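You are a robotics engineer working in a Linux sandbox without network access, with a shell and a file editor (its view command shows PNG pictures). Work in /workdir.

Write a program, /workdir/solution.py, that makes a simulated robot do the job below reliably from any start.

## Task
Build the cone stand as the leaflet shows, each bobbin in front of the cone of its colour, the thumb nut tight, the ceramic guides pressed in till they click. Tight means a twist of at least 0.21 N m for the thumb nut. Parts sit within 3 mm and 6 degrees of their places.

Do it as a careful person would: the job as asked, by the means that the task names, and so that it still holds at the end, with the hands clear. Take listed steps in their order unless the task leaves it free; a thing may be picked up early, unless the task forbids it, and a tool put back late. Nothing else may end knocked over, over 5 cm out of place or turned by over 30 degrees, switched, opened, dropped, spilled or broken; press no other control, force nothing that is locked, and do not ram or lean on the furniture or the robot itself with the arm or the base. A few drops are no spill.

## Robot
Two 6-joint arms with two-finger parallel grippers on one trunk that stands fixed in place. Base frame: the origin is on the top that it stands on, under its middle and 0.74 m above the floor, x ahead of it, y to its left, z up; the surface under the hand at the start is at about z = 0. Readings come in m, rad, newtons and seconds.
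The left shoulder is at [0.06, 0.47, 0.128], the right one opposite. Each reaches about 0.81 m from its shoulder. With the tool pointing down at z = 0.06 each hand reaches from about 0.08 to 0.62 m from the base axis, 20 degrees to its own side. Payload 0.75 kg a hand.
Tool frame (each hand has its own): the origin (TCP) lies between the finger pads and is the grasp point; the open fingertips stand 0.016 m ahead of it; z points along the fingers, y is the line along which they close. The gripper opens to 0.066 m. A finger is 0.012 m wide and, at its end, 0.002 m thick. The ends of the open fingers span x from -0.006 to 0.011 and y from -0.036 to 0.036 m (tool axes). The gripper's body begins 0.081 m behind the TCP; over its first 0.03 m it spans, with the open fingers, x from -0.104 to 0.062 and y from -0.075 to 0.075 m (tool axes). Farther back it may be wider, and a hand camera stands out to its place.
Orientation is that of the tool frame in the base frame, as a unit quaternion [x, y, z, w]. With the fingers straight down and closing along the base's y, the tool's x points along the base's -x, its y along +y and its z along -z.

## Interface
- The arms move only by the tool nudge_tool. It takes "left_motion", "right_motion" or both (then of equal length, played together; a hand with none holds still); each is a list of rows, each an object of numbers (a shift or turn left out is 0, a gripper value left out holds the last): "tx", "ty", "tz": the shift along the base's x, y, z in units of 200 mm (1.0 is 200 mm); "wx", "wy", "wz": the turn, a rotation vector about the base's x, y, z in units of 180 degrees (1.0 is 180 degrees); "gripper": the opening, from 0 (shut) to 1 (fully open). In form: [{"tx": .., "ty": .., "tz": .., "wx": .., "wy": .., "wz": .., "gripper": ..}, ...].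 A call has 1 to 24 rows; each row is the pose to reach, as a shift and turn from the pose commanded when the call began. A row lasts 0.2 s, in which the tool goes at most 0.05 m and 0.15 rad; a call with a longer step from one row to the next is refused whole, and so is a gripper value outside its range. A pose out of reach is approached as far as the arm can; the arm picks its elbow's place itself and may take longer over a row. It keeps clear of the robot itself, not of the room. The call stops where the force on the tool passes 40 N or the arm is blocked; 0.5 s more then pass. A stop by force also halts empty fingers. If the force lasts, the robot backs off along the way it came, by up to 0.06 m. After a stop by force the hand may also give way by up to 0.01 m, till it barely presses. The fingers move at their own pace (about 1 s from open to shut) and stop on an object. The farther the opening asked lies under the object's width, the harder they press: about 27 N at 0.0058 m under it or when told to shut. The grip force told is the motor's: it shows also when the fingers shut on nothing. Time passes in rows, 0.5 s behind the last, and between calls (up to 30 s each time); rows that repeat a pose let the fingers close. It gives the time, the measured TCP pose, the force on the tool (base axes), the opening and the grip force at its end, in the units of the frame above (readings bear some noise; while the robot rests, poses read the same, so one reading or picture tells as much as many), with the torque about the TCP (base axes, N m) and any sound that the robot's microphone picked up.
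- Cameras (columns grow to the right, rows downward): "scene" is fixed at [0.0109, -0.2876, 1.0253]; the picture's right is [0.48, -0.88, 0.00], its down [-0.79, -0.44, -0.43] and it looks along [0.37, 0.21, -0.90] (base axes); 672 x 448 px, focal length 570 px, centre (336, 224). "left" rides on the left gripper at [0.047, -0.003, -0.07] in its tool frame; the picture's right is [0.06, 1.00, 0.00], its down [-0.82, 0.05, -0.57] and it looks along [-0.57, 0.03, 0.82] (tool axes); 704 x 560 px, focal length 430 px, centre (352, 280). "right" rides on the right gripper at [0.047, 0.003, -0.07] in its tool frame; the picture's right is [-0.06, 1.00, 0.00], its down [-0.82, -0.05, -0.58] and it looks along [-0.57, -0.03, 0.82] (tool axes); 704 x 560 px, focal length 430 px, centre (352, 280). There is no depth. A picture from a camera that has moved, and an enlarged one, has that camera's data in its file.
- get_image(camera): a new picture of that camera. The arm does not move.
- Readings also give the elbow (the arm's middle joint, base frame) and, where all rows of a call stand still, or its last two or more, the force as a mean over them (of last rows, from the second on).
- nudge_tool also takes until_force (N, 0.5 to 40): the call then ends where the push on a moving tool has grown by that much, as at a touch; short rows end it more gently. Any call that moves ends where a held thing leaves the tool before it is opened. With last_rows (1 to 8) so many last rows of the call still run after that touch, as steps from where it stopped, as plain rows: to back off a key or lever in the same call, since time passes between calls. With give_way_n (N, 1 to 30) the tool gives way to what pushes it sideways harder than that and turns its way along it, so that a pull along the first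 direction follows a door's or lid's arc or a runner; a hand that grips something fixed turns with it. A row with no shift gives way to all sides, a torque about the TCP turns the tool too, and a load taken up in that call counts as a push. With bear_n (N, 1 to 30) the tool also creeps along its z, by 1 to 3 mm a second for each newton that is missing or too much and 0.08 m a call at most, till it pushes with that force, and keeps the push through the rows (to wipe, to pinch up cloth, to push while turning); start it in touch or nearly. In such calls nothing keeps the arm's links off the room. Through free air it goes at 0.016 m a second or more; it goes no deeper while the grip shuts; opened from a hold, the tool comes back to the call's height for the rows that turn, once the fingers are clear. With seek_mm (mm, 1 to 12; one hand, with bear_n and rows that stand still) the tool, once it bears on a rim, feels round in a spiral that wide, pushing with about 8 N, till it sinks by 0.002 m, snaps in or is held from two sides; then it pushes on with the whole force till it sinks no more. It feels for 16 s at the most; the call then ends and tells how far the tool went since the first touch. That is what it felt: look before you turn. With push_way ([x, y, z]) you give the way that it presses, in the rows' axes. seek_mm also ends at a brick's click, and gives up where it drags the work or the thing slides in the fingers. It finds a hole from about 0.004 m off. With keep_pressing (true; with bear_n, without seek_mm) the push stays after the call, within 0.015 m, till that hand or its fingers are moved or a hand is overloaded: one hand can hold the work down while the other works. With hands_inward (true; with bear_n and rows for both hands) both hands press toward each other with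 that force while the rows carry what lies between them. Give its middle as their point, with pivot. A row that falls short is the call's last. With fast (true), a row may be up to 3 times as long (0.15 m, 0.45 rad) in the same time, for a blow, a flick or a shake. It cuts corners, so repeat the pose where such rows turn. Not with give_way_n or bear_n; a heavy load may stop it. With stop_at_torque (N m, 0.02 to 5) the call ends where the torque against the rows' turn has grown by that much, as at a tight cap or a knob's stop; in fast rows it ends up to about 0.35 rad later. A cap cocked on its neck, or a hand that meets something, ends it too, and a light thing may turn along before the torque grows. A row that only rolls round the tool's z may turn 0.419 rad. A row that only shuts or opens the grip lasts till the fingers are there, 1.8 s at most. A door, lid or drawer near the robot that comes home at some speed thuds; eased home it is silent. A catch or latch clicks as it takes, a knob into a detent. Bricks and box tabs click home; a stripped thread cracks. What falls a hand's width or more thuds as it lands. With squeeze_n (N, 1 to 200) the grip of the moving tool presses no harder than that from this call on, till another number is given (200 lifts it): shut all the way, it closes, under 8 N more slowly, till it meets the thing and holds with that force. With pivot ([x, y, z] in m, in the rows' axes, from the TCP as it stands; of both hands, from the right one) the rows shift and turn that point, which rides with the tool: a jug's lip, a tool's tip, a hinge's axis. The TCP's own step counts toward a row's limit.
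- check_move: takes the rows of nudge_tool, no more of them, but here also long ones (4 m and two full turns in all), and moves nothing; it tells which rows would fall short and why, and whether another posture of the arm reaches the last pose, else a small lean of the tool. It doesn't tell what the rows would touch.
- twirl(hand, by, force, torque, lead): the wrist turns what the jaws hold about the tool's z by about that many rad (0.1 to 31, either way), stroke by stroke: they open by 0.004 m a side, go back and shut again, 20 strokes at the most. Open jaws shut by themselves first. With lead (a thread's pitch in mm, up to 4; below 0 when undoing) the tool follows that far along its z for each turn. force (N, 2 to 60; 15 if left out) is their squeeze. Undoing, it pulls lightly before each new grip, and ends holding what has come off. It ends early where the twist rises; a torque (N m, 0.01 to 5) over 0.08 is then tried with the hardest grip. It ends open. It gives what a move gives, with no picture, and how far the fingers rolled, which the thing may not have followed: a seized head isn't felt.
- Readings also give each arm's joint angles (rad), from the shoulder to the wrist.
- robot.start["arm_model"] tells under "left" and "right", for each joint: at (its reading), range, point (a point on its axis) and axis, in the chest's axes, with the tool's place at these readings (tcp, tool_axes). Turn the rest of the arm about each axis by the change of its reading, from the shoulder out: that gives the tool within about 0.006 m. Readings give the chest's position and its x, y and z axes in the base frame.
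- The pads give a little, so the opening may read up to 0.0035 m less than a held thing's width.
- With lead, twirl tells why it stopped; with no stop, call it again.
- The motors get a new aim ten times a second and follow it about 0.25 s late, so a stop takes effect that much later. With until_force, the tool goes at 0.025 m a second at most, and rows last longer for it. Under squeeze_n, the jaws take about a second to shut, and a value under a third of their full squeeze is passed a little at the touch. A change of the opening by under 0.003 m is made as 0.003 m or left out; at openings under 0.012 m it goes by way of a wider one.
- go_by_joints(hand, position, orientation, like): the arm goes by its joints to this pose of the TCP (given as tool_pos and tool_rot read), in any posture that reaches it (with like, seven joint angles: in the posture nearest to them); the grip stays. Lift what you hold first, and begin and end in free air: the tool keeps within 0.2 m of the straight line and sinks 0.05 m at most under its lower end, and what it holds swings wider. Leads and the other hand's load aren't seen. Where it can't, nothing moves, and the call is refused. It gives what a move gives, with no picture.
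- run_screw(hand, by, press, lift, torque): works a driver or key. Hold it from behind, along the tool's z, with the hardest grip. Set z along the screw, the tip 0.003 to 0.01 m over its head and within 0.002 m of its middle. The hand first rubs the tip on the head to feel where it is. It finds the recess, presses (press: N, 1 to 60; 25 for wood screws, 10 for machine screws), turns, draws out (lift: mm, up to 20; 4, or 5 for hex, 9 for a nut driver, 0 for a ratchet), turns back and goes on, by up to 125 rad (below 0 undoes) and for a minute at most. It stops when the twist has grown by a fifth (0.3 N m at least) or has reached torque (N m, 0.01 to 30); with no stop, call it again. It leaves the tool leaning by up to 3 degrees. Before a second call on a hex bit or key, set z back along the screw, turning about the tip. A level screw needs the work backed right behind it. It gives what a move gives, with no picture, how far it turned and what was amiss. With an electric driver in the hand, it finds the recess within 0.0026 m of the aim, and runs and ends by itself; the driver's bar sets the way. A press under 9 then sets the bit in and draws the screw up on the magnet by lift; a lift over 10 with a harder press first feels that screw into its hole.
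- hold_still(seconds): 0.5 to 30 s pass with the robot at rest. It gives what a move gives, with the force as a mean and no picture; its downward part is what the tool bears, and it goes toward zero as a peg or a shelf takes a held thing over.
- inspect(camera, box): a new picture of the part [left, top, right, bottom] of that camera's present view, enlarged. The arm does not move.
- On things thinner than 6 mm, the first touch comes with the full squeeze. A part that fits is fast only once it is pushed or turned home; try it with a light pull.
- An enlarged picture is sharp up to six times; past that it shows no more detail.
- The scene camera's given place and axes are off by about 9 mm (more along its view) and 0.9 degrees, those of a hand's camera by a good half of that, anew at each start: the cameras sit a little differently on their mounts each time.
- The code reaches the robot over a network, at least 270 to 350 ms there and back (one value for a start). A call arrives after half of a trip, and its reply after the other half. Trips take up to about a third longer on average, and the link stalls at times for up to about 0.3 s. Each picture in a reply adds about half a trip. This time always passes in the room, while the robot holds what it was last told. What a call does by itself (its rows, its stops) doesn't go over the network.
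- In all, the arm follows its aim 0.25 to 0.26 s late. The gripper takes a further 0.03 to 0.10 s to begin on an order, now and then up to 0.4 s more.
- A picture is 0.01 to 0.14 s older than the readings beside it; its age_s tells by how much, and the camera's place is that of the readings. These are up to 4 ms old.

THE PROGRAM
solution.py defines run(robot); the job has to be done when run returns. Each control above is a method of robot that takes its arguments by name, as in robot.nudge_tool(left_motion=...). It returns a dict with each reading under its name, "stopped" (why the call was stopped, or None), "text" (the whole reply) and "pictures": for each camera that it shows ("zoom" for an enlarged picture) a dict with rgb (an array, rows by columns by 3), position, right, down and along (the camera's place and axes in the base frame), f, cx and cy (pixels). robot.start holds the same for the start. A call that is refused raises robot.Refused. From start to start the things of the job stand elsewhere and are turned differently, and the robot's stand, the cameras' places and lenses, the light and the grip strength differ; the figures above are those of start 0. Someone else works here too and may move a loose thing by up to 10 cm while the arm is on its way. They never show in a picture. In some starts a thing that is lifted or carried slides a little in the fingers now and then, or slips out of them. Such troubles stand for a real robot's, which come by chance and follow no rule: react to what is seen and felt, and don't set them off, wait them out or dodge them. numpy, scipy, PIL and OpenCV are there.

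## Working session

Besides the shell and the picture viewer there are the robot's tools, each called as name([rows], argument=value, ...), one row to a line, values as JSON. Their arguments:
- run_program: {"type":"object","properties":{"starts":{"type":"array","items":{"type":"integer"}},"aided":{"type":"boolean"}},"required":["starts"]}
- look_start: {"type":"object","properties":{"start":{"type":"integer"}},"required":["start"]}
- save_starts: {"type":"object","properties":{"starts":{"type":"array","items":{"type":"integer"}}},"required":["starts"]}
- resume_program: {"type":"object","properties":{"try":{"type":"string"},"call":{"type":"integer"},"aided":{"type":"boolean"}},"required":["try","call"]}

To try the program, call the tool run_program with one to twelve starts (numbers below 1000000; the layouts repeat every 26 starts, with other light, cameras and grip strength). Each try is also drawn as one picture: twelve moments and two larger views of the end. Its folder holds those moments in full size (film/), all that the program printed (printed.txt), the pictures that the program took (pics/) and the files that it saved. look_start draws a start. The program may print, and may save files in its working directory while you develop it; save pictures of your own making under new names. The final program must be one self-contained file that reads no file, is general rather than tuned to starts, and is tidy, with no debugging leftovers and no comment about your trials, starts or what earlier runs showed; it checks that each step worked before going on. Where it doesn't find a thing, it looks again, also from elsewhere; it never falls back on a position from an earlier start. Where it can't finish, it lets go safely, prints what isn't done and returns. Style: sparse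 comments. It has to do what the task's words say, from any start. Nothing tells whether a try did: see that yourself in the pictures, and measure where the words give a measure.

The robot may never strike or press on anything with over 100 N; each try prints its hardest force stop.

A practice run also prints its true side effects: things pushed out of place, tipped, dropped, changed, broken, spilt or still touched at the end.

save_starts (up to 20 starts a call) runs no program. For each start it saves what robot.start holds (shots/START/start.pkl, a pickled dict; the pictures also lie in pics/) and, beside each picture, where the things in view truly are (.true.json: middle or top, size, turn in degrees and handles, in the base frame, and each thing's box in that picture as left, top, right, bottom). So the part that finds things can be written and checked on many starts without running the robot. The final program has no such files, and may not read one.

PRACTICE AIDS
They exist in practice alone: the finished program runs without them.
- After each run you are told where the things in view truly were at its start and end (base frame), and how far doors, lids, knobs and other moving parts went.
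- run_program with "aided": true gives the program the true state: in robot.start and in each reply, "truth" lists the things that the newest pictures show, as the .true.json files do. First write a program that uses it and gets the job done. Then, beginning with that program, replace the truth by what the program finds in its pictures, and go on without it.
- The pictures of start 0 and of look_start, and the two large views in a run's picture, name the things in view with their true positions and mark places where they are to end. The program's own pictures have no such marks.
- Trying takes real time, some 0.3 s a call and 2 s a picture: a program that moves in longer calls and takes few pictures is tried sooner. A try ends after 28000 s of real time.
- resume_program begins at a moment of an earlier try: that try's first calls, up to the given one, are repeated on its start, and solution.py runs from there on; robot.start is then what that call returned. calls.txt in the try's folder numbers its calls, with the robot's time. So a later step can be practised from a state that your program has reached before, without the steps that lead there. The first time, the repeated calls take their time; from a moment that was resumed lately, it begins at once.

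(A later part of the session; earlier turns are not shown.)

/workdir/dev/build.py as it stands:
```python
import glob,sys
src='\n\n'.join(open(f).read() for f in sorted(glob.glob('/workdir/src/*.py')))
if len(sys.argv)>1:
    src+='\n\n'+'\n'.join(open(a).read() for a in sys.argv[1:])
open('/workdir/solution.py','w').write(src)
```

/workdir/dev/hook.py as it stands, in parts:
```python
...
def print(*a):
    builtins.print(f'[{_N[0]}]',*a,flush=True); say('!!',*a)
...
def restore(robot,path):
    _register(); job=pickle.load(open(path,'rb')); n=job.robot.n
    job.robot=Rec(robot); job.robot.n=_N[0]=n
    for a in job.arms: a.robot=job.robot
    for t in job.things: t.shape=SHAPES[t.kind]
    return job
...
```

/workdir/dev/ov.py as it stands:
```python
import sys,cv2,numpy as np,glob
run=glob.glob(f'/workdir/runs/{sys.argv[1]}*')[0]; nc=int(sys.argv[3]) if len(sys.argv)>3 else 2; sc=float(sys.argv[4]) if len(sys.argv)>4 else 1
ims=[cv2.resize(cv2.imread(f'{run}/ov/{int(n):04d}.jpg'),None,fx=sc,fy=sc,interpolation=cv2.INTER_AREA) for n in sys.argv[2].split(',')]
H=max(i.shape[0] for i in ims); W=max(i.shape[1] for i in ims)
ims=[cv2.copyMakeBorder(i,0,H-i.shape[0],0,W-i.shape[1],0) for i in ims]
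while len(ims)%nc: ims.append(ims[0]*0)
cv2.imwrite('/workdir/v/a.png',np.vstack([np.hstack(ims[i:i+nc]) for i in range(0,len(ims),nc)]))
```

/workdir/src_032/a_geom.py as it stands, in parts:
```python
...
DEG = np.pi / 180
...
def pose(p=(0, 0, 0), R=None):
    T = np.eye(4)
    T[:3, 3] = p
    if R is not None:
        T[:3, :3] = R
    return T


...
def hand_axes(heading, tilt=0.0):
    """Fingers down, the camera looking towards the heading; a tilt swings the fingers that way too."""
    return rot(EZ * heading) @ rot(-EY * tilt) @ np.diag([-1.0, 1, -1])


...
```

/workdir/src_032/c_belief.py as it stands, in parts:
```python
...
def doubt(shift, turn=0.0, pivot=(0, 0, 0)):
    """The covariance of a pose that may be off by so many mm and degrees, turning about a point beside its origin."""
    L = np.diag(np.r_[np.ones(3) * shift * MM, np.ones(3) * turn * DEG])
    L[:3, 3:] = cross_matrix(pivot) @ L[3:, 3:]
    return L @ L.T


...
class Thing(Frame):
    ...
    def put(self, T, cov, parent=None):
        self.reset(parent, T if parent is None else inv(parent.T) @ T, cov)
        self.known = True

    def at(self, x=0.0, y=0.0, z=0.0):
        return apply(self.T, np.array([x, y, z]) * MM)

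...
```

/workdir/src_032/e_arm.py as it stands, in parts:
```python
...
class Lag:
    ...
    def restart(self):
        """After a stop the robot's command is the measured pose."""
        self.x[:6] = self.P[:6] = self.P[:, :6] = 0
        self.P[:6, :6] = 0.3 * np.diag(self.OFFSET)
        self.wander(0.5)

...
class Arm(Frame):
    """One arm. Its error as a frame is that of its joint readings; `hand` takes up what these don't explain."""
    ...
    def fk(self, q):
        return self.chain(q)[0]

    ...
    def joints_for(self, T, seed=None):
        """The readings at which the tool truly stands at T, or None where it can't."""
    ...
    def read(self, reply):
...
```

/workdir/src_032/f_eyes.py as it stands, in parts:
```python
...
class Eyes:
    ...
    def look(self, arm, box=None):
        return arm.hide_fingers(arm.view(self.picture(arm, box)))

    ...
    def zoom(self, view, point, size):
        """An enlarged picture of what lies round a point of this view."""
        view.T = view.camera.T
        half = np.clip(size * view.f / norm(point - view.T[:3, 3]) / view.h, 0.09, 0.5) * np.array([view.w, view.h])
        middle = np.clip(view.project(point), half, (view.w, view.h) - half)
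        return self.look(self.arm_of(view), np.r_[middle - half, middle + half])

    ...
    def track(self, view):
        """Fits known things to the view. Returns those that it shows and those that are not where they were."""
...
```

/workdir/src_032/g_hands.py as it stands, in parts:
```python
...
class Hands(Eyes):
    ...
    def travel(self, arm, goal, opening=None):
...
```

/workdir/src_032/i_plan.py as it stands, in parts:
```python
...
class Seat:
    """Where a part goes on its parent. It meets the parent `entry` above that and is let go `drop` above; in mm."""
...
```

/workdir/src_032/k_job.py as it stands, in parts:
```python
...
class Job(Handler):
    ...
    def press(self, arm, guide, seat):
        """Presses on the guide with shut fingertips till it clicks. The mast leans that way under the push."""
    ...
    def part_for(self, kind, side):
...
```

```bash
cd /workdir; sed -n '/checkpoint guide0/,/checkpoint square/p' runs/032_start173/log.txt | cut -c1-150 | sed 's/np.float64//g' | head -130
```

```text
== checkpoint guide0 call 533 cpu 200 22:38:06
  [535] track 0.84 z2.6 0.3s righ92 guid76 guid64
    off [ 354.5   -6.3 -204.4] tilt 0.8
plan guide right Seat tilt 15 take 90 at [ 354. -308.   19.] 0.6s
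  [537] track 0.85 z2.9 0.2s left88 righ87 guid88 guid75
      538 go miss [ 0.4 -0.7  0.4] [-0.2  0.2  0.3] F [2. 0. 2.] 29.9
  [539] track 0.84 z1.3 0.3s left86 righ88 guid83 guid78
      540 go miss [-0.2 -0.3 -0.2] [-0.3  0.2 -0.1] F [-1. -1.  0.] 29.9
  541 grip 14.5
  [544] track 0.84 z2.5 0.3s base92 left95 guid81 nut68 guid71 spin44 cone86
      545 go miss [-0.8 -0.5 -0.2] [ 0.1 -0.  -0.1] F [ 1.  2. -2.] 14.5
  [546] track 0.85 z1.6 0.3s base87 left95 guid88 nut65 guid66 spin60 cone88
      547 go miss [-0.7 -0.4  2. ] [0.1 0.1 0.2] F [-1. -2.  0.] 14.5
    off [-0.  -0.8 15. ] tilt 0.1
      548 go miss [-0.3 -0.1  1.8] [0.1 0.2 0. ] F [0. 1. 0.] 14.5
    off [-0.1 -0.4 12.8] tilt 0.2
    off [-0.5  0.3  2.1] tilt 0.1
  [550] track 0.78 z2.7 0.3s base87 left96 guid57 nut46 guid58 spin64 cone92
    off [0.7 0.4 1.4] tilt 0.1
    off [0.7 0.4 1.4] tilt 0.1
  551 grip 21.4
  [553] track 0.88 z1.7 0.5s base92 left94 guid91 nut72 guid86 spin52 cone88
    off [0.1 0.1 1.3] tilt 0.2
  [555] track 0.85 z1.2 0.2s base83 left90 guid83 guid86
  556 grip 0.0
      557 go miss [-0.1  0.6 -1.6] [-0.1  0.1  0. ] F [3. 7. 3.] 0.0
      558 go miss [-0.1  0.7 -0.7] [0.  0.1 0. ] F [1. 3. 0.] 0.0
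      559 go miss [-1.2  0.5  6.4] [ 0.8 -0.2  0.1] F [1. 4. 4.] 0.0
      560 go miss [-2.5  2.6  8.2] [ 1.5 -0.1  0.2] F [-0.  4. 12.] 0.0
      561 go miss [-2.1  2.  12.1] [ 2.1 -0.1  0.2] F [ 2.  8. 17.] 0.0
      562 go miss [-1.6  1.4 15.7] [ 2.4 -0.3  0.1] F [ 0.  2. 16.] 0.0
      563 go miss [-1.7  1.7 19.4] [ 2.9 -0.4  0.1] F [-2. -0. 16.] 0.0
      564 go miss [-2.3  1.9 23.3] [ 3.4 -0.5  0.1] F [-1. -1. 20.] 0.0
      565 go miss [-2.4  1.9 27.2] [ 3.9 -0.5  0.2] F [-2. -1. 20.] 0.0
      566 go miss [-2.3  2.7 31.1] [ 4.6 -0.6  0.2] F [ 2.  5. 29.] 0.0
      567 go miss [-0.2  0.   1. ] [-0.  -0.1 -0. ] F [-4. -8. -7.] 0.0
  [569] track 0.86 z1.3 0.2s base80 left90 guid86 guid87
    off [-0.  -0.2  1.9] tilt 0.5
  [571] track 0.84 z1.0 0.3s base83 left89 guid85 guid82
  572 grip 0.0
      573 go miss [ 0.1 -0.1 -0.1] [ 0.1 -0.2  0.1] F [3. 8. 2.] 0.0
      574 go miss [-2.2  0.2  5.7] [ 1.1 -0.   0.2] F [0. 3. 7.] 0.0
      575 go miss [-2.2  0.9  8.2] [1.6 0.1 0. ] F [-2.  0.  9.] 0.0
      576 go miss [-1.7  0.7 12. ] [ 1.9 -0.   0. ] F [-0. -0. 11.] 0.0
      577 go miss [-1.1  0.1 15.8] [ 2.3 -0.3 -0. ] F [-2. -2. 13.] 0.0
      578 go miss [-1.1  0.3 19.7] [ 2.9 -0.4 -0.2] F [-1. -4. 14.] 0.0
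      579 go miss [-1.1  0.6 23.4] [ 3.4 -0.4  0. ] F [-2. -2. 19.] 0.0
      580 go miss [-1.5  1.2 27.1] [ 4.  -0.5 -0.2] F [ 1.  3. 24.] 0.0
      581 go miss [-1.6  1.4 30.9] [ 4.6 -0.6 -0.2] F [ 1.  1. 25.] 0.0
      582 go miss [ 0.3 -1.   1.2] [ 0.1 -0.  -0.2] F [-3. -8. -5.] 0.0
  [584] track 0.88 z0.9 0.3s base80 left90 guid86 guid91
    off [-0.  -0.3  2.1] tilt 0.6
  [586] track 0.85 z1.0 0.2s base81 left89 guid85 guid85
  587 grip 0.0
      588 go miss [-0.9 -0.4 -1. ] [0.  0.1 0.3] F [-1. -1. -2.] 0.0
      589 go miss [ 0.3 -0.1  3. ] [ 0.2 -0.1 -0.2] F [-4. -8. -3.] 0.0
      590 go miss [ 0.4  0.6 -1.3] [-0.3  0.   0. ] F [2. 5. 4.] 0.0
      591 go miss [-0.9  0.5 -1.3] [-0.3 -0.1  0.1] F [ 3. 10.  4.] 0.0
      592 go miss [-1.  -1.5  7.3] [ 0.8 -0.4  0.1] F [1. 5. 4.] 0.0
      593 go miss [-2.7  0.6  9. ] [1.5 0.1 0.2] F [ 1.  8. 15.] 0.0
      594 go miss [-2.5  0.4 12.4] [ 2.  -0.   0.1] F [-1.  2. 13.] 0.0
      595 go miss [-2.2  0.2 16. ] [ 2.1 -0.2  0.1] F [-0. -1. 14.] 0.0
      596 go miss [-2.1  0.7 19.8] [ 3.  -0.3  0.1] F [-2. -0. 16.] 0.0
      597 go miss [-2.3  1.  23.7] [ 3.4 -0.3  0. ] F [ 2.  6. 23.] 0.0
      598 go miss [-2.5  1.  27.6] [ 4.  -0.5 -0. ] F [-1. -1. 20.] 0.0
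      599 go miss [-2.6  1.7 31.2] [ 4.6 -0.6 -0.1] F [ 0.  3. 27.] 0.0
      600 go miss [ 1.4 -1.1  0. ] [-0.   0.1 -0.2] F [-2. -6. -5.] 0.0
  [602] track 0.86 z1.4 0.2s base83 left91 guid85 guid84
    off [ 0.2 -0.1  2.1] tilt 0.5
  [604] track 0.85 z1.9 0.2s base88 left90 guid87 guid84
  605 grip 0.0
      606 go miss [ 0.3  1.3 -1.5] [-0.1 -0.  -0.1] F [4. 9. 4.] 0.0
      607 go miss [-0.3 -0.  -0.7] [-0.2  0.1  0. ] F [4. 9. 5.] 0.0
      608 go miss [-0.9 -1.7  6.6] [ 0.8 -0.2  0.1] F [1. 6. 6.] 0.0
      609 go miss [-2.2 -0.1  8.6] [1.1 0.2 0.2] F [-3. -6.  2.] 0.0
      610 go miss [-1.7  0.5 11.8] [ 1.8 -0.2  0.1] F [-1. -1. 12.] 0.0
      611 go miss [-0.9  0.1 15.3] [ 2.5 -0.4 -0. ] F [ 0.  2. 17.] 0.0
      612 go miss [-1.6 -0.  19.2] [ 2.8 -0.5 -0.1] F [-1. -2. 14.] 0.0
      613 go miss [-1.6  0.2 23.1] [ 3.2 -0.4 -0.1] F [-2. -4. 16.] 0.0
      614 go miss [-1.4  1.  27. ] [ 3.8 -0.6 -0.3] F [ 0.  0. 23.] 0.0
      615 go miss [-1.5  1.6 30.6] [ 4.4 -0.5 -0.3] F [ 1. -0. 26.] 0.0
      616 go miss [-0.7 -0.7  1.3] [-0.  -0.  -0.2] F [-4. -8. -5.] 0.0
  [618] track 0.86 z1.1 0.2s base85 left90 guid85 guid84
    off [ 0.2 -0.2  2.4] tilt 0.5
== checkpoint guide1 call 618 cpu 211 22:44:50
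  [621] track 0.81 z2.0 0.3s base71 righ90 guid56
    off [ 185.8   -0.5 -204.2] tilt 61.7
plan guide right Seat tilt 30 take -83 at [ 345. -284.   17.] 0.5s
  [623] track 0.70 z1.8 0.2s righ84 guid48
      624 go miss [-0.6 -0.3 -0.4] [-0.1  0.  -0.2] F [-1. -0. -0.] 29.9
  [625] track 0.67 z0.6 0.2s righ79 guid49
      626 go miss [ 0.6 -0.   1. ] [-0.2 -0.4 -0. ] F [ 2. -0.  1.] 29.9
  627 grip 14.3
  [631] track 0.83 z2.9 0.6s left92 mast93 guid89 wash59 nut73 guid60 guid83 spin77 cone94
      632 go miss [ 0.8 -0.1 -2.2] [-0.3  0.1  0.2] F [ 1.  3. -0.] 14.3
  [633] track 0.79 z1.2 0.5s left85 mast93 guid89 wash55 nut62 guid62 guid70 spin65 cone92
      634 go miss [-0.1 -0.  -1.9] [-0.2 -0.1 -0.2] F [4. 6. 3.] 14.3
    off [ 0.1 -0.1 11.1] tilt 0.2
    off [0.1 0.6 2.3] tilt 0.2
  [636] track 0.69 z4.4 1.6s left82 mast61 guid54 guid77 spin70 cone80 MISS nut 0.40 MISS washer 0.34 MISS guide 0.25
    off [0.4 0.3 1. ] tilt 0.3
    off [0.4 0.3 1. ] tilt 0.3
  637 grip 21.4
  [639] track 0.82 z1.6 0.6s left92 mast95 guid90 wash58 nut71 guid68 guid82 spin66 cone90
    off [0.  0.  1.4] tilt 0.2
  [641] track 0.84 z2.2 0.7s base88 left86 bobb89 bobb87 guid76 wash48 nut83 guid77 guid96 spin64 dish90 cone85 cone88
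  642 grip 0.0
      643 go miss [-0.2  0.5  1.4] [ 0.1 -0.   0.1] F [2. 4. 1.] 0.0
      644 go miss [-0.1  0.5  1.1] [ 0.1 -0.   0.1] F [2. 4. 3.] 0.0
      645 go miss [ 0.1 -1.3  4.3] [ 0.4 -0.4  0. ] F [2. 3. 4.] 0.0
646 >> nudge_tool None snap
      646 go miss [ 2.6 -2.7  5.7] [ 0.4 -0.7 -0.3] F [ 4.  3. 16.] 0.0
      647 go miss [ 0.5 -1.1 -0.9] [-0.2  0.  -0.1] F [-2. -4. -3.] 0.0
  [649] track 0.84 z2.1 1.0s base83 left89 bobb89 bobb87 guid80 wash45 nut84 guid75 guid95 spin64 dish89 cone66 cone91
    off [ 0.3 -0.1  1.3] tilt 0.4
== checkpoint square call 649 cpu 221 22:46:34
```

```bash
cd /workdir; python3 dev/ov.py 032_start173 550,555,569,618 2 0.9; for s in 158 165 179 178; do echo == $s; sed -n '/checkpoint guide0/,/checkpoint square/p' runs/032_start$s/log.txt | grep -B7 -A3 "snap\|passed its" | cut -c1-110 | grep -v track; done
```

```text
== 158
      584 go miss [-0.7 -0.8  5.2] [ 0.5 -0.2  0.1] F [1. 3. 4.] 0.0
      585 go miss [-2.5  0.3  7.2] [0.9 0.2 0.1] F [-2.  0. 10.] 0.0
      586 go miss [-2.5  0.7 10.8] [1.5 0.1 0.1] F [-1.  4. 17.] 0.0
      587 go miss [-2.2  0.6 14.5] [2.2 0.  0.1] F [ 2.  6. 23.] 0.0
      588 go miss [-2.4  0.9 18.3] [ 2.5 -0.1  0.2] F [ 1.  4. 23.] 0.0
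      589 go miss [-3.3  0.9 22.1] [ 3.3 -0.2  0.1] F [ 2.  4. 30.] 0.0
      590 go miss [-3.6  1.  25.9] [ 3.7 -0.   0. ] F [-2.  0. 29.] 0.0
!! >> nudge_tool stopped in row 12 (right hand): the force on the tool passed its limit at 4 None
      591 go miss [-2.9  1.7 31. ] [ 4.6 -0.3 -0.1] F [ 1. -1.  6.] 0.0
      592 go miss [-1.3 -3.   6.5] [ 1.  -0.4 -0.4] F [-3. -7. -5.] 0.0
--
      599 go miss [0.3 0.3 0.4] [ 0.2 -0.1  0.1] F [0. 0. 1.] 0.0
      600 go miss [-1.5 -0.1  5.1] [0.9 0.1 0.1] F [-0.  1.  4.] 0.0
      601 go miss [-2.8  1.4  7.6] [1.1 0.4 0.3] F [-1. -2. 11.] 0.0
      602 go miss [-2.7  0.2 11. ] [1.8 0.1 0.2] F [-1. -1. 14.] 0.0
      603 go miss [-2.6  0.5 14.6] [ 2.5 -0.1 -0. ] F [ 2.  5. 24.] 0.0
      604 go miss [-3.2  1.7 18.6] [ 3.  -0.2 -0.1] F [ 3.  4. 27.] 0.0
      605 go miss [-3.9  1.3 22. ] [ 3.6 -0.2 -0.1] F [ 2.  3. 30.] 0.0
!! >> nudge_tool stopped in row 10 (right hand): the force on the tool passed its limit at 4 None
      606 go miss [-2.8  0.9 27.5] [ 4.4 -0.3 -0.2] F [ 1. -2.  5.] 0.5
      607 go miss [-1.1 -0.6  0.6] [ 0.3 -0.1  0. ] F [-3. -6. -4.] 0.0
--
      627 go miss [-0.3 -0.2  0.8] [ 0.  -0.2  0.1] F [1. 5. 2.] 0.0
      628 go miss [-1.6 -0.6  6. ] [0.8 0.1 0.1] F [0. 4. 7.] 0.0
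      629 go miss [-3.6  0.   7.9] [1.2 0.2 0.3] F [ 1.  6. 17.] 0.0
      630 go miss [-3.5 -0.7 11.2] [1.8 0.1 0.2] F [ 1.  3. 21.] 0.0
      631 go miss [-3.   0.6 15.2] [2.4 0.  0.2] F [ 1.  5. 24.] 0.0
      632 go miss [-3.9  1.2 19.2] [ 3.1 -0.1  0.2] F [ 0.  3. 31.] 0.0
      633 go miss [-4.7  1.7 22.7] [3.5 0.1 0.3] F [-1.  2. 30.] 0.0
634 >> nudge_tool None snap
      634 go miss [-5.   1.7 26. ] [4.1 0.  0.2] F [ 2.  5. 37.] 0.0
      635 go miss [ 2.1 -0.1 -0.2] [-0.2 -0.1 -0.3] F [-2. -3. -2.] 0.0
--
  661 grip 0.0
      662 go miss [ 0.3 -0.8  1.9] [ 0.3 -0.1 -0.2] F [2. 6. 2.] 0.0
      663 go miss [-0.4 -0.  -1.8] [-0.3  0.2  0.1] F [-2. -5. -4.] 0.0
      664 go miss [-0.3  0.2  0.3] [ 0.1  0.  -0.2] F [-0. -0. -3.] 0.0
      665 go miss [ 3.1 -0.1  4.9] [ 0.6 -0.6 -0.2] F [ 5. 10.  9.] 0.0
      666 go miss [2.5 0.7 8.1] [ 0.8 -0.7 -0.2] F [ 2. -0.  8.] 0.0
      667 go miss [ 2.2  1.2 11.5] [ 1.3 -1.1 -0.2] F [ 1.  2. 12.] 0.0
668 >> nudge_tool None snap
      668 go miss [ 2.5  0.9 15.1] [ 1.8 -1.4 -0. ] F [ 2.  6. 18.] 0.0
      669 go miss [-0.7  0.7 -0. ] [ 0.  -0.1  0. ] F [-2. -4. -2.] 0.0
== 165
      557 go miss [-0.  -0.6  0.8] [ 0.1  0.  -0. ] F [2. 9. 4.] 0.0
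      558 go miss [ 1.6 -0.6  5.3] [ 0.6 -0.6  0.1] F [2. 4. 7.] 0.0
      559 go miss [ 1.7 -0.2  8.2] [ 0.9 -0.7  0. ] F [-2. -3.  4.] 0.0
      560 go miss [ 1.  -0.5 12.1] [ 1.2 -0.8 -0. ] F [-1. -6.  5.] 0.0
      561 go miss [ 1.2  0.3 15.3] [ 1.8 -1.1  0. ] F [ 2.  7. 18.] 0.0
      562 go miss [ 0.3 -0.6 19.6] [ 2.2 -1.2  0.2] F [-3. -7.  9.] 0.0
      563 go miss [ 1.1  0.  23.1] [ 2.8 -1.5  0. ] F [ 2.  7. 22.] 0.0
564 >> nudge_tool None snap
      564 go miss [ 1.9  0.2 26.6] [ 3.3 -1.8  0.1] F [ 0.  2. 22.] 0.0
      565 go miss [0.3 0.2 1.1] [-0.  -0.   0.3] F [-2. -8. -6.] 0.0
--
  585 grip 22.1
    off [0.  0.1 2.1] tilt 0.4
  590 grip 0.0
      591 go miss [-0.3  0.7 -0.8] [0.1 0.2 0.1] F [2. 8. 4.] 0.0
      592 go miss [-1.5 -1.3  5.6] [ 1.  -0.2  0. ] F [1. 4. 7.] 0.0
593 >> nudge_tool None snap
      593 go miss [-3.3 -0.5  7.8] [0.8 0.  0.1] F [-2. -5.  9.] 0.0
      594 go miss [-0.5 -0.5  1.5] [ 0.2 -0.3 -0.2] F [0. 0. 1.] 0.0
== 179
  587 grip 22.2
    off [-0.   0.   0.3] tilt 0.4
  592 grip 0.0
      593 go miss [-0.4 -0.4 -0.3] [-0.   0.1  0.3] F [2. 8. 4.] 0.0
      594 go miss [-0.8 -1.   4. ] [0.6 0.1 0. ] F [-0.  2.  2.] 0.0
595 >> nudge_tool None snap
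      595 go miss [-3.9  1.3  5.3] [0.9 0.3 0.6] F [-3. -1.  9.] 0.0
      596 go miss [-0.2 -0.   0.2] [-0.1  0.4  0.3] F [-2. -9. -7.] 0.0
--
      661 go miss [-0.3 -0.7  1.4] [0.1 0.1 0. ] F [3. 6. 3.] 0.0
      662 go miss [-0.3 -1.7  0.5] [-0.3  0.1 -0.1] F [-5. -8. -7.] 0.0
      663 go miss [-0.1  0.5  0.1] [0.1 0.2 0. ] F [-1. -2. -1.] 0.0
      664 go miss [ 1.  -0.4  5.8] [ 0.7 -0.4 -0.2] F [4. 6. 6.] 0.0
      665 go miss [2.8 0.  7.2] [ 0.8 -0.9 -0. ] F [ 2.  2. 11.] 0.0
      666 go miss [ 2.6  0.4 10.9] [ 1.4 -1.1  0. ] F [ 3.  5. 15.] 0.0
      667 go miss [ 1.9  0.2 14.6] [ 1.8 -1.3  0.1] F [ 3.  4. 18.] 0.0
668 >> nudge_tool None snap
      668 go miss [ 2.1  0.3 18.2] [ 2.3 -1.6 -0.1] F [ 2.  4. 19.] 0.0
      669 go miss [-0.3 -0.5  3.7] [ 0.3 -0.1 -0. ] F [-4. -9. -6.] 0.0
== 178
    off [-0.   0.   1.5] tilt 0.2
  583 grip 0.0
      584 go miss [-0.3  0.3 -0.9] [0.1 0.2 0.1] F [3. 6. 2.] 0.0
      585 go miss [ 0.7 -0.6  5.3] [ 0.7 -0.4 -0. ] F [ 5.  9. 10.] 0.0
      586 go miss [1.8 0.1 7.9] [ 1.  -0.8  0. ] F [ 0. -1. 10.] 0.0
      587 go miss [ 1.3  0.8 11.3] [ 1.5 -1.2  0.1] F [ 2.  3. 15.] 0.0
588 >> nudge_tool None snap
      588 go miss [ 1.1  0.6 14.7] [ 1.9 -1.2  0.2] F [ 3.  4. 17.] 0.0
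      589 go miss [-1.1 -0.  -1.3] [-0.1  0.3  0.3] F [-4. -7. -6.] 0.0
--
  670 grip 0.0
      671 go miss [-0.2  1.6 -1.1] [-0.2  0.2  0.1] F [3. 7. 4.] 0.0
      672 go miss [ 0.1  0.6 -0.1] [-0.1 -0.1  0.1] F [1. 3. 1.] 0.0
      673 go miss [-2.4 -0.6  5.3] [ 0.6 -0.1  0. ] F [2. 3. 4.] 0.0
      674 go miss [-3.1  0.3  7.5] [ 1.1  0.2 -0. ] F [-1.  2. 12.] 0.0
      675 go miss [-3.5  0.  11.2] [1.5 0.4 0. ] F [-1.  2. 14.] 0.0
      676 go miss [-3.  -0.3 14.7] [ 2.4  0.2 -0.1] F [ 1.  4. 20.] 0.0
677 >> nudge_tool None snap
      677 go miss [-3.6 -0.4 18.1] [ 2.7 -0.   0.2] F [ 0.  1. 21.] 0.0
      678 go miss [-1.8 -1.2  3.5] [ 0.5 -0.1 -0. ] F [-3. -8. -6.] 0.0
```

View /workdir/v/a.png

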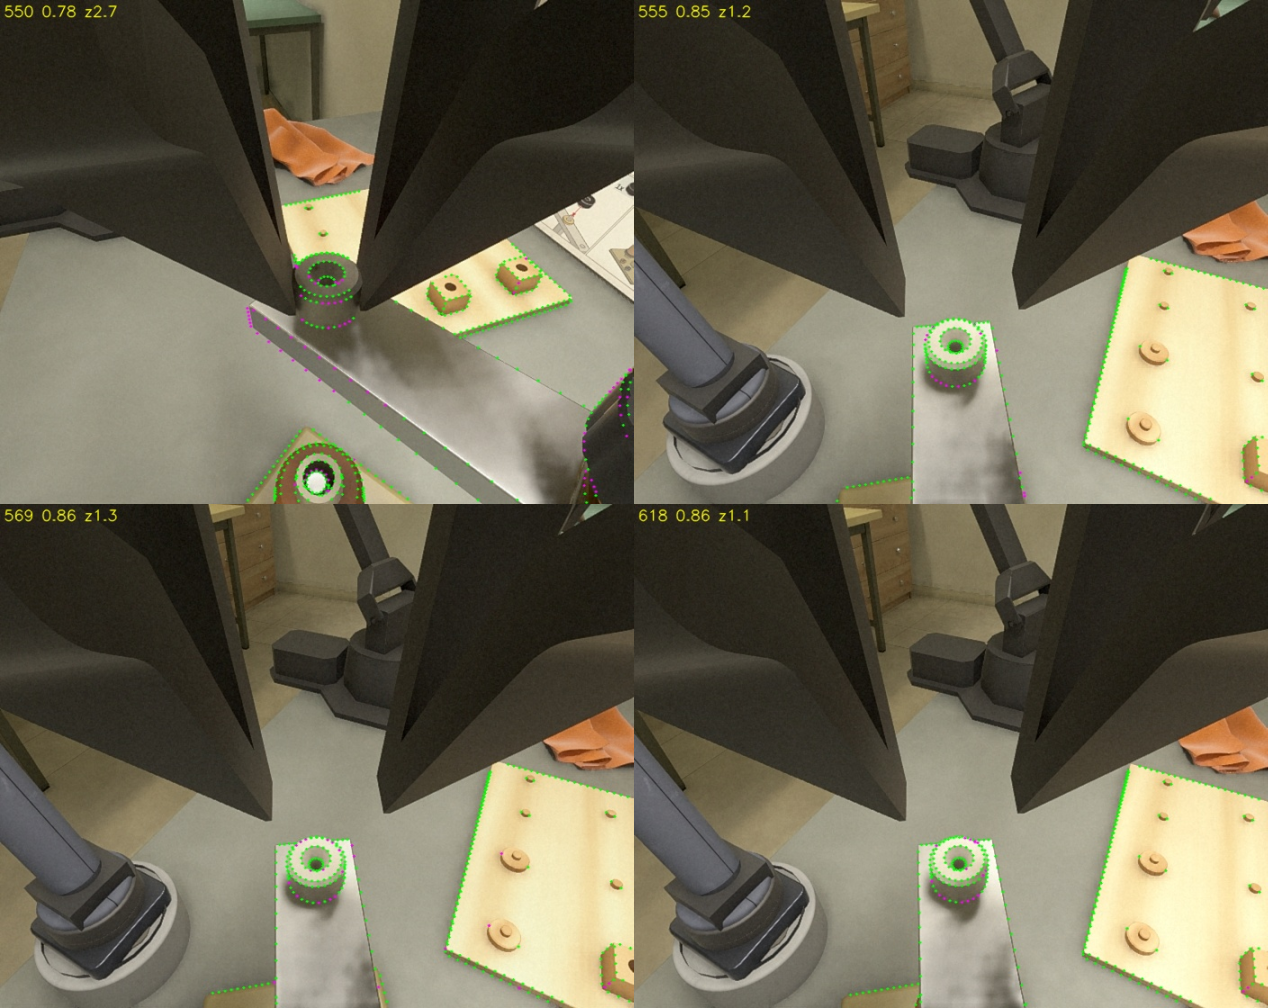

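```bash
cd /workdir; cat > dev/x2.py <<'E'
def side_cam(job,target,heading=-75,dist=.2):
    L=job.left
    for tilt in (50,40,30):
        R=hand_axes(heading*DEG,tilt*DEG); eye=target-R@np.array([-np.sin(27*DEG),0,np.cos(27*DEG)])*dist
        T=pose(eye-R@L.camera.local[:3,3],R)
        if L.joints_for(T) is not None: job.travel(L,T,L.FULL); return
    raise Exception('no view')
def run(robot):
    job=restore(robot,'/workdir/runs/032_start173/ck/0533_guide0.pkl')
    seat=Seat(job.placed['guide arm',0],-68,0,2,7,1.5); g=job.part_for('guide',0)
    g.put(seat.at(.0015),doubt(.5,1),seat.parent); g.fitted=True
    for a in job.arms:
        a.read(robot.start); a.command=a.fk(a.q); a.lag.restart(); a.load=None
    side_cam(job,g.middle); v=job.look(job.left); job.track(v)
    go=Arm.go; n=[0]
    def spy(self,goal,*a,**k):
        s=go(self,goal,*a,**k)
        if self is job.right and self.opening<.003:
            z=job.zoom(v,g.at(z=14),.022); n[0]+=1; cv2.imwrite(f'side{n[0]:02d}.png',z.rgb[::-1,::-1,::-1])
        return s
    Arm.go=spy
    job.press(job.right,g,seat)
E
python3 dev/build.py dev/hook.py dev/x2.py
```

```text
(no output)
```

resume_program(try="032_start173", call=553)

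```text
start 173: the program ran to its end; ended at 1183 s after 26 calls; force stops 0; side effects: none; picture: runs/033_start173/film.png
truly, at the start (base frame, m): cone stand base middle [0.313, -0.063, 0.021], turned -54.0 degrees; square mast middle [0.435, -0.4, 0.121], turned -90.0 degrees; spindle middle [0.355, 0.14, 0.062], turned 90.0 degrees; cone dish middle [0.355, 0.315, 0.015], turned 90.0 degrees; felt pad middle [0.273, 0.212, 0.02], turned 90.0 degrees; cone holder middle [0.277, 0.335, 0.027], turned 90.0 degrees; brown thread cone middle [0.44, 0.225, 0.05], turned 90.0 degrees; large brown bobbin middle [0.36, -0.415, 0.015], turned 90.0 degrees; spindle middle [0.435, 0.14, 0.062], turned 90.0 degrees; cone dish middle [0.355, 0.225, 0.015], turned 90.0 degrees; felt pad middle [0.273, 0.134, 0.02], turned 90.0 degrees; cone holder middle [0.296, 0.284, 0.027], turned 109.0 degrees; blue thread cone middle [0.44, 0.315, 0.05], turned 90.0 degrees; large blue bobbin middle [0.36, -0.36, 0.015], turned 90.0 degrees; guide arm middle [0.285, -0.33, 0.022], turned -90.0 degrees; thick washer middle [0.43, -0.325, 0.019], turned 90.0 degrees
truly, at the end (base frame, m): cone stand base middle [0.206, -0.064, 0.021], turned -55.0 degrees; square mast middle [0.215, -0.059, 0.126], turned -55.0 degrees; spindle middle [0.175, -0.003, 0.067], turned 65.0 degrees; cone dish middle [0.254, -0.113, 0.037], turned 112.0 degrees; felt pad middle [0.254, -0.114, 0.039], turned 1.0 degrees; brown thread cone middle [0.176, -0.003, 0.083], turned 41.0 degrees; large brown bobbin middle [0.155, -0.069, 0.02], turned -171.0 degrees; cone dish middle [0.175, -0.003, 0.037], turned 47.0 degrees; blue thread cone middle [0.253, -0.114, 0.083],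 turned 90.0 degrees; guide arm middle [0.215, -0.058, 0.218], turned -59.0 degrees; thick washer middle [0.215, -0.059, 0.225], turned -173.0 degrees; thumb nut middle [0.215, -0.059, 0.236], turned 90.0 degrees; ceramic thread guide middle [0.349, -0.283, 0.017], turned 179.0 degrees; ceramic thread guide middle [0.179, 0.0, 0.225], turned 77.0 degrees; spindle parts board middle [0.354, 0.231, 0.016], turned -90.0 degrees
```

```bash
cd /workdir; grep -v track runs/033_start173/log.txt | cut -c1-120; python3 - <<'E'
import cv2,glob,numpy as np
f=sorted(glob.glob('/workdir/runs/033_start173/side*.png')); print(len(f))
ims=[cv2.resize((255*(cv2.imread(x)/255.)**.6).astype(np.uint8),None,fx=.55,fy=.55) for x in f][:12]
while len(ims)%4: ims.append(ims[0]*0)
cv2.imwrite('/workdir/v/a.png',np.vstack([np.hstack(ims[i:i+4]) for i in range(0,len(ims),4)]))
E
```

```text
  538 grip 0.0
      539 go miss [ 0.1 -0.6  0.8] [ 0.2  0.2 -0. ] F [-0. -3. -4.] 0.0
      541 go miss [-2.4  2.3  4.7] [1.1 0.4 0.2] F [-1.  4.  6.] 0.0
      543 go miss [-1.9  2.7  7.9] [1.6 0.4 0.2] F [-1.  1. 10.] 0.0
      545 go miss [-1.1  2.2 11.8] [ 2.1  0.3 -0. ] F [-0.  3. 15.] 0.0
      547 go miss [-1.1  1.6 15.8] [2.6 0.1 0.2] F [-0.  2. 15.] 0.0
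      549 go miss [-1.5  1.6 19.5] [ 3.2 -0.1  0.1] F [ 1.  4. 18.] 0.0
      551 go miss [-1.8  1.6 23.2] [ 3.6 -0.2  0.1] F [-1. -3. 19.] 0.0
      553 go miss [-1.9  1.8 27.1] [ 4.1 -0.2  0.1] F [ 0.  3. 24.] 0.0
      555 go miss [-1.8  2.2 30.9] [ 4.7 -0.5 -0. ] F [ 2.  7. 29.] 0.0
      557 go miss [-0.2 -0.5  1.4] [ 0.2  0.2 -0.2] F [ -4. -10.  -6.] 0.0
10
```

View /workdir/v/a.png

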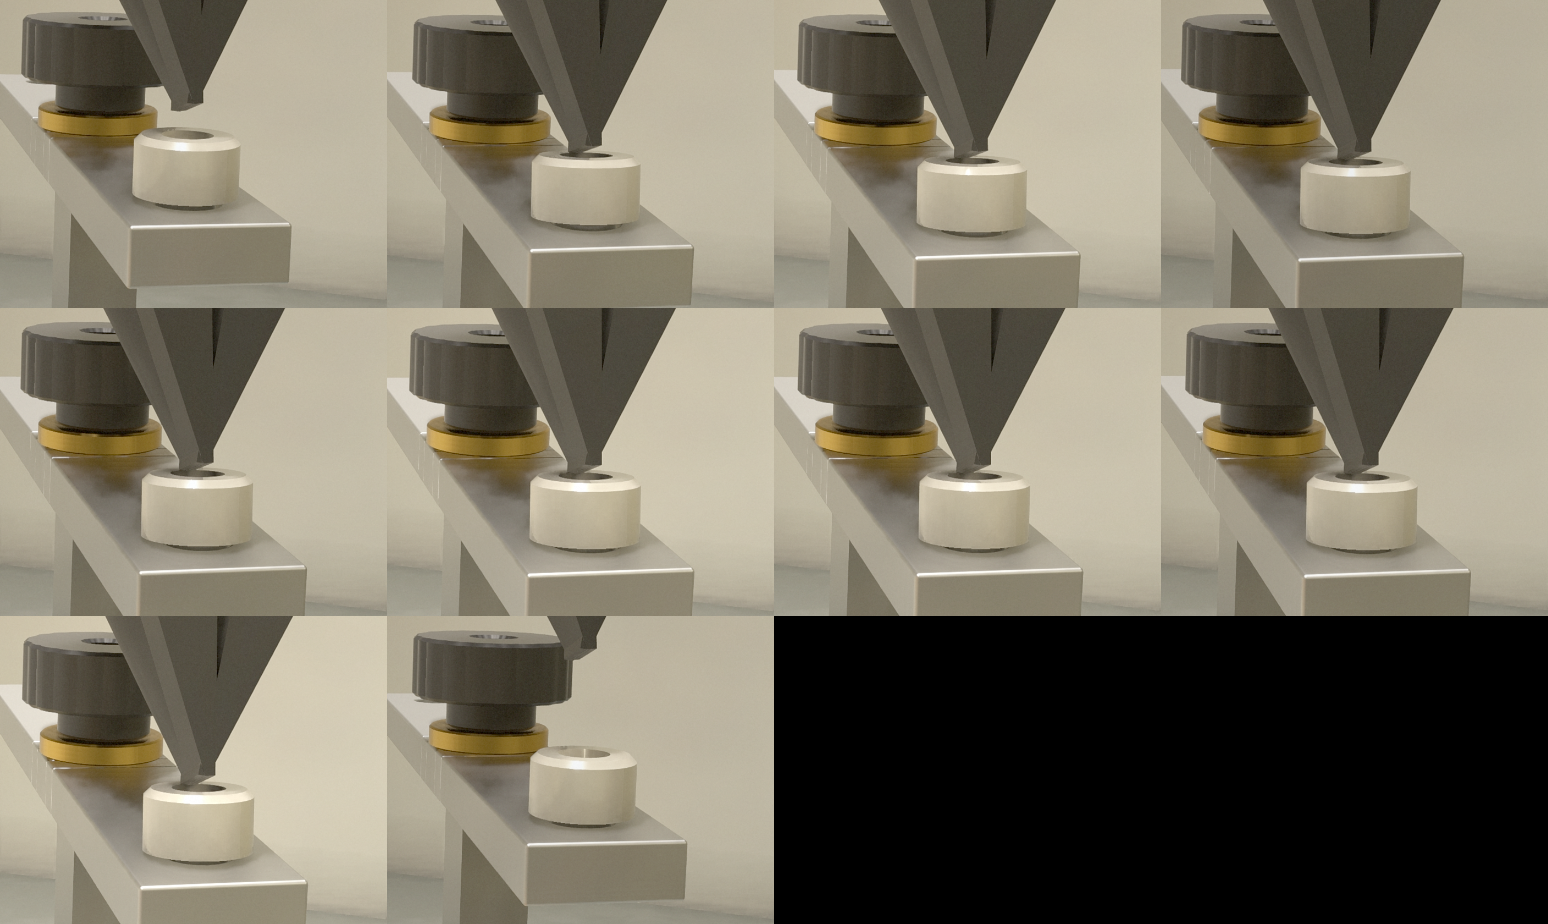

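```bash
cd /workdir && wc -l src/*.py
```

```text
   288 src/a_geom.py
   134 src/b_parts.py
   105 src/c_belief.py
   293 src/d_vision.py
   282 src/e_arm.py
   146 src/f_eyes.py
   163 src/g_hands.py
   255 src/h_find.py
   180 src/i_plan.py
   265 src/j_handle.py
   349 src/k_job.py
  2460 total
```

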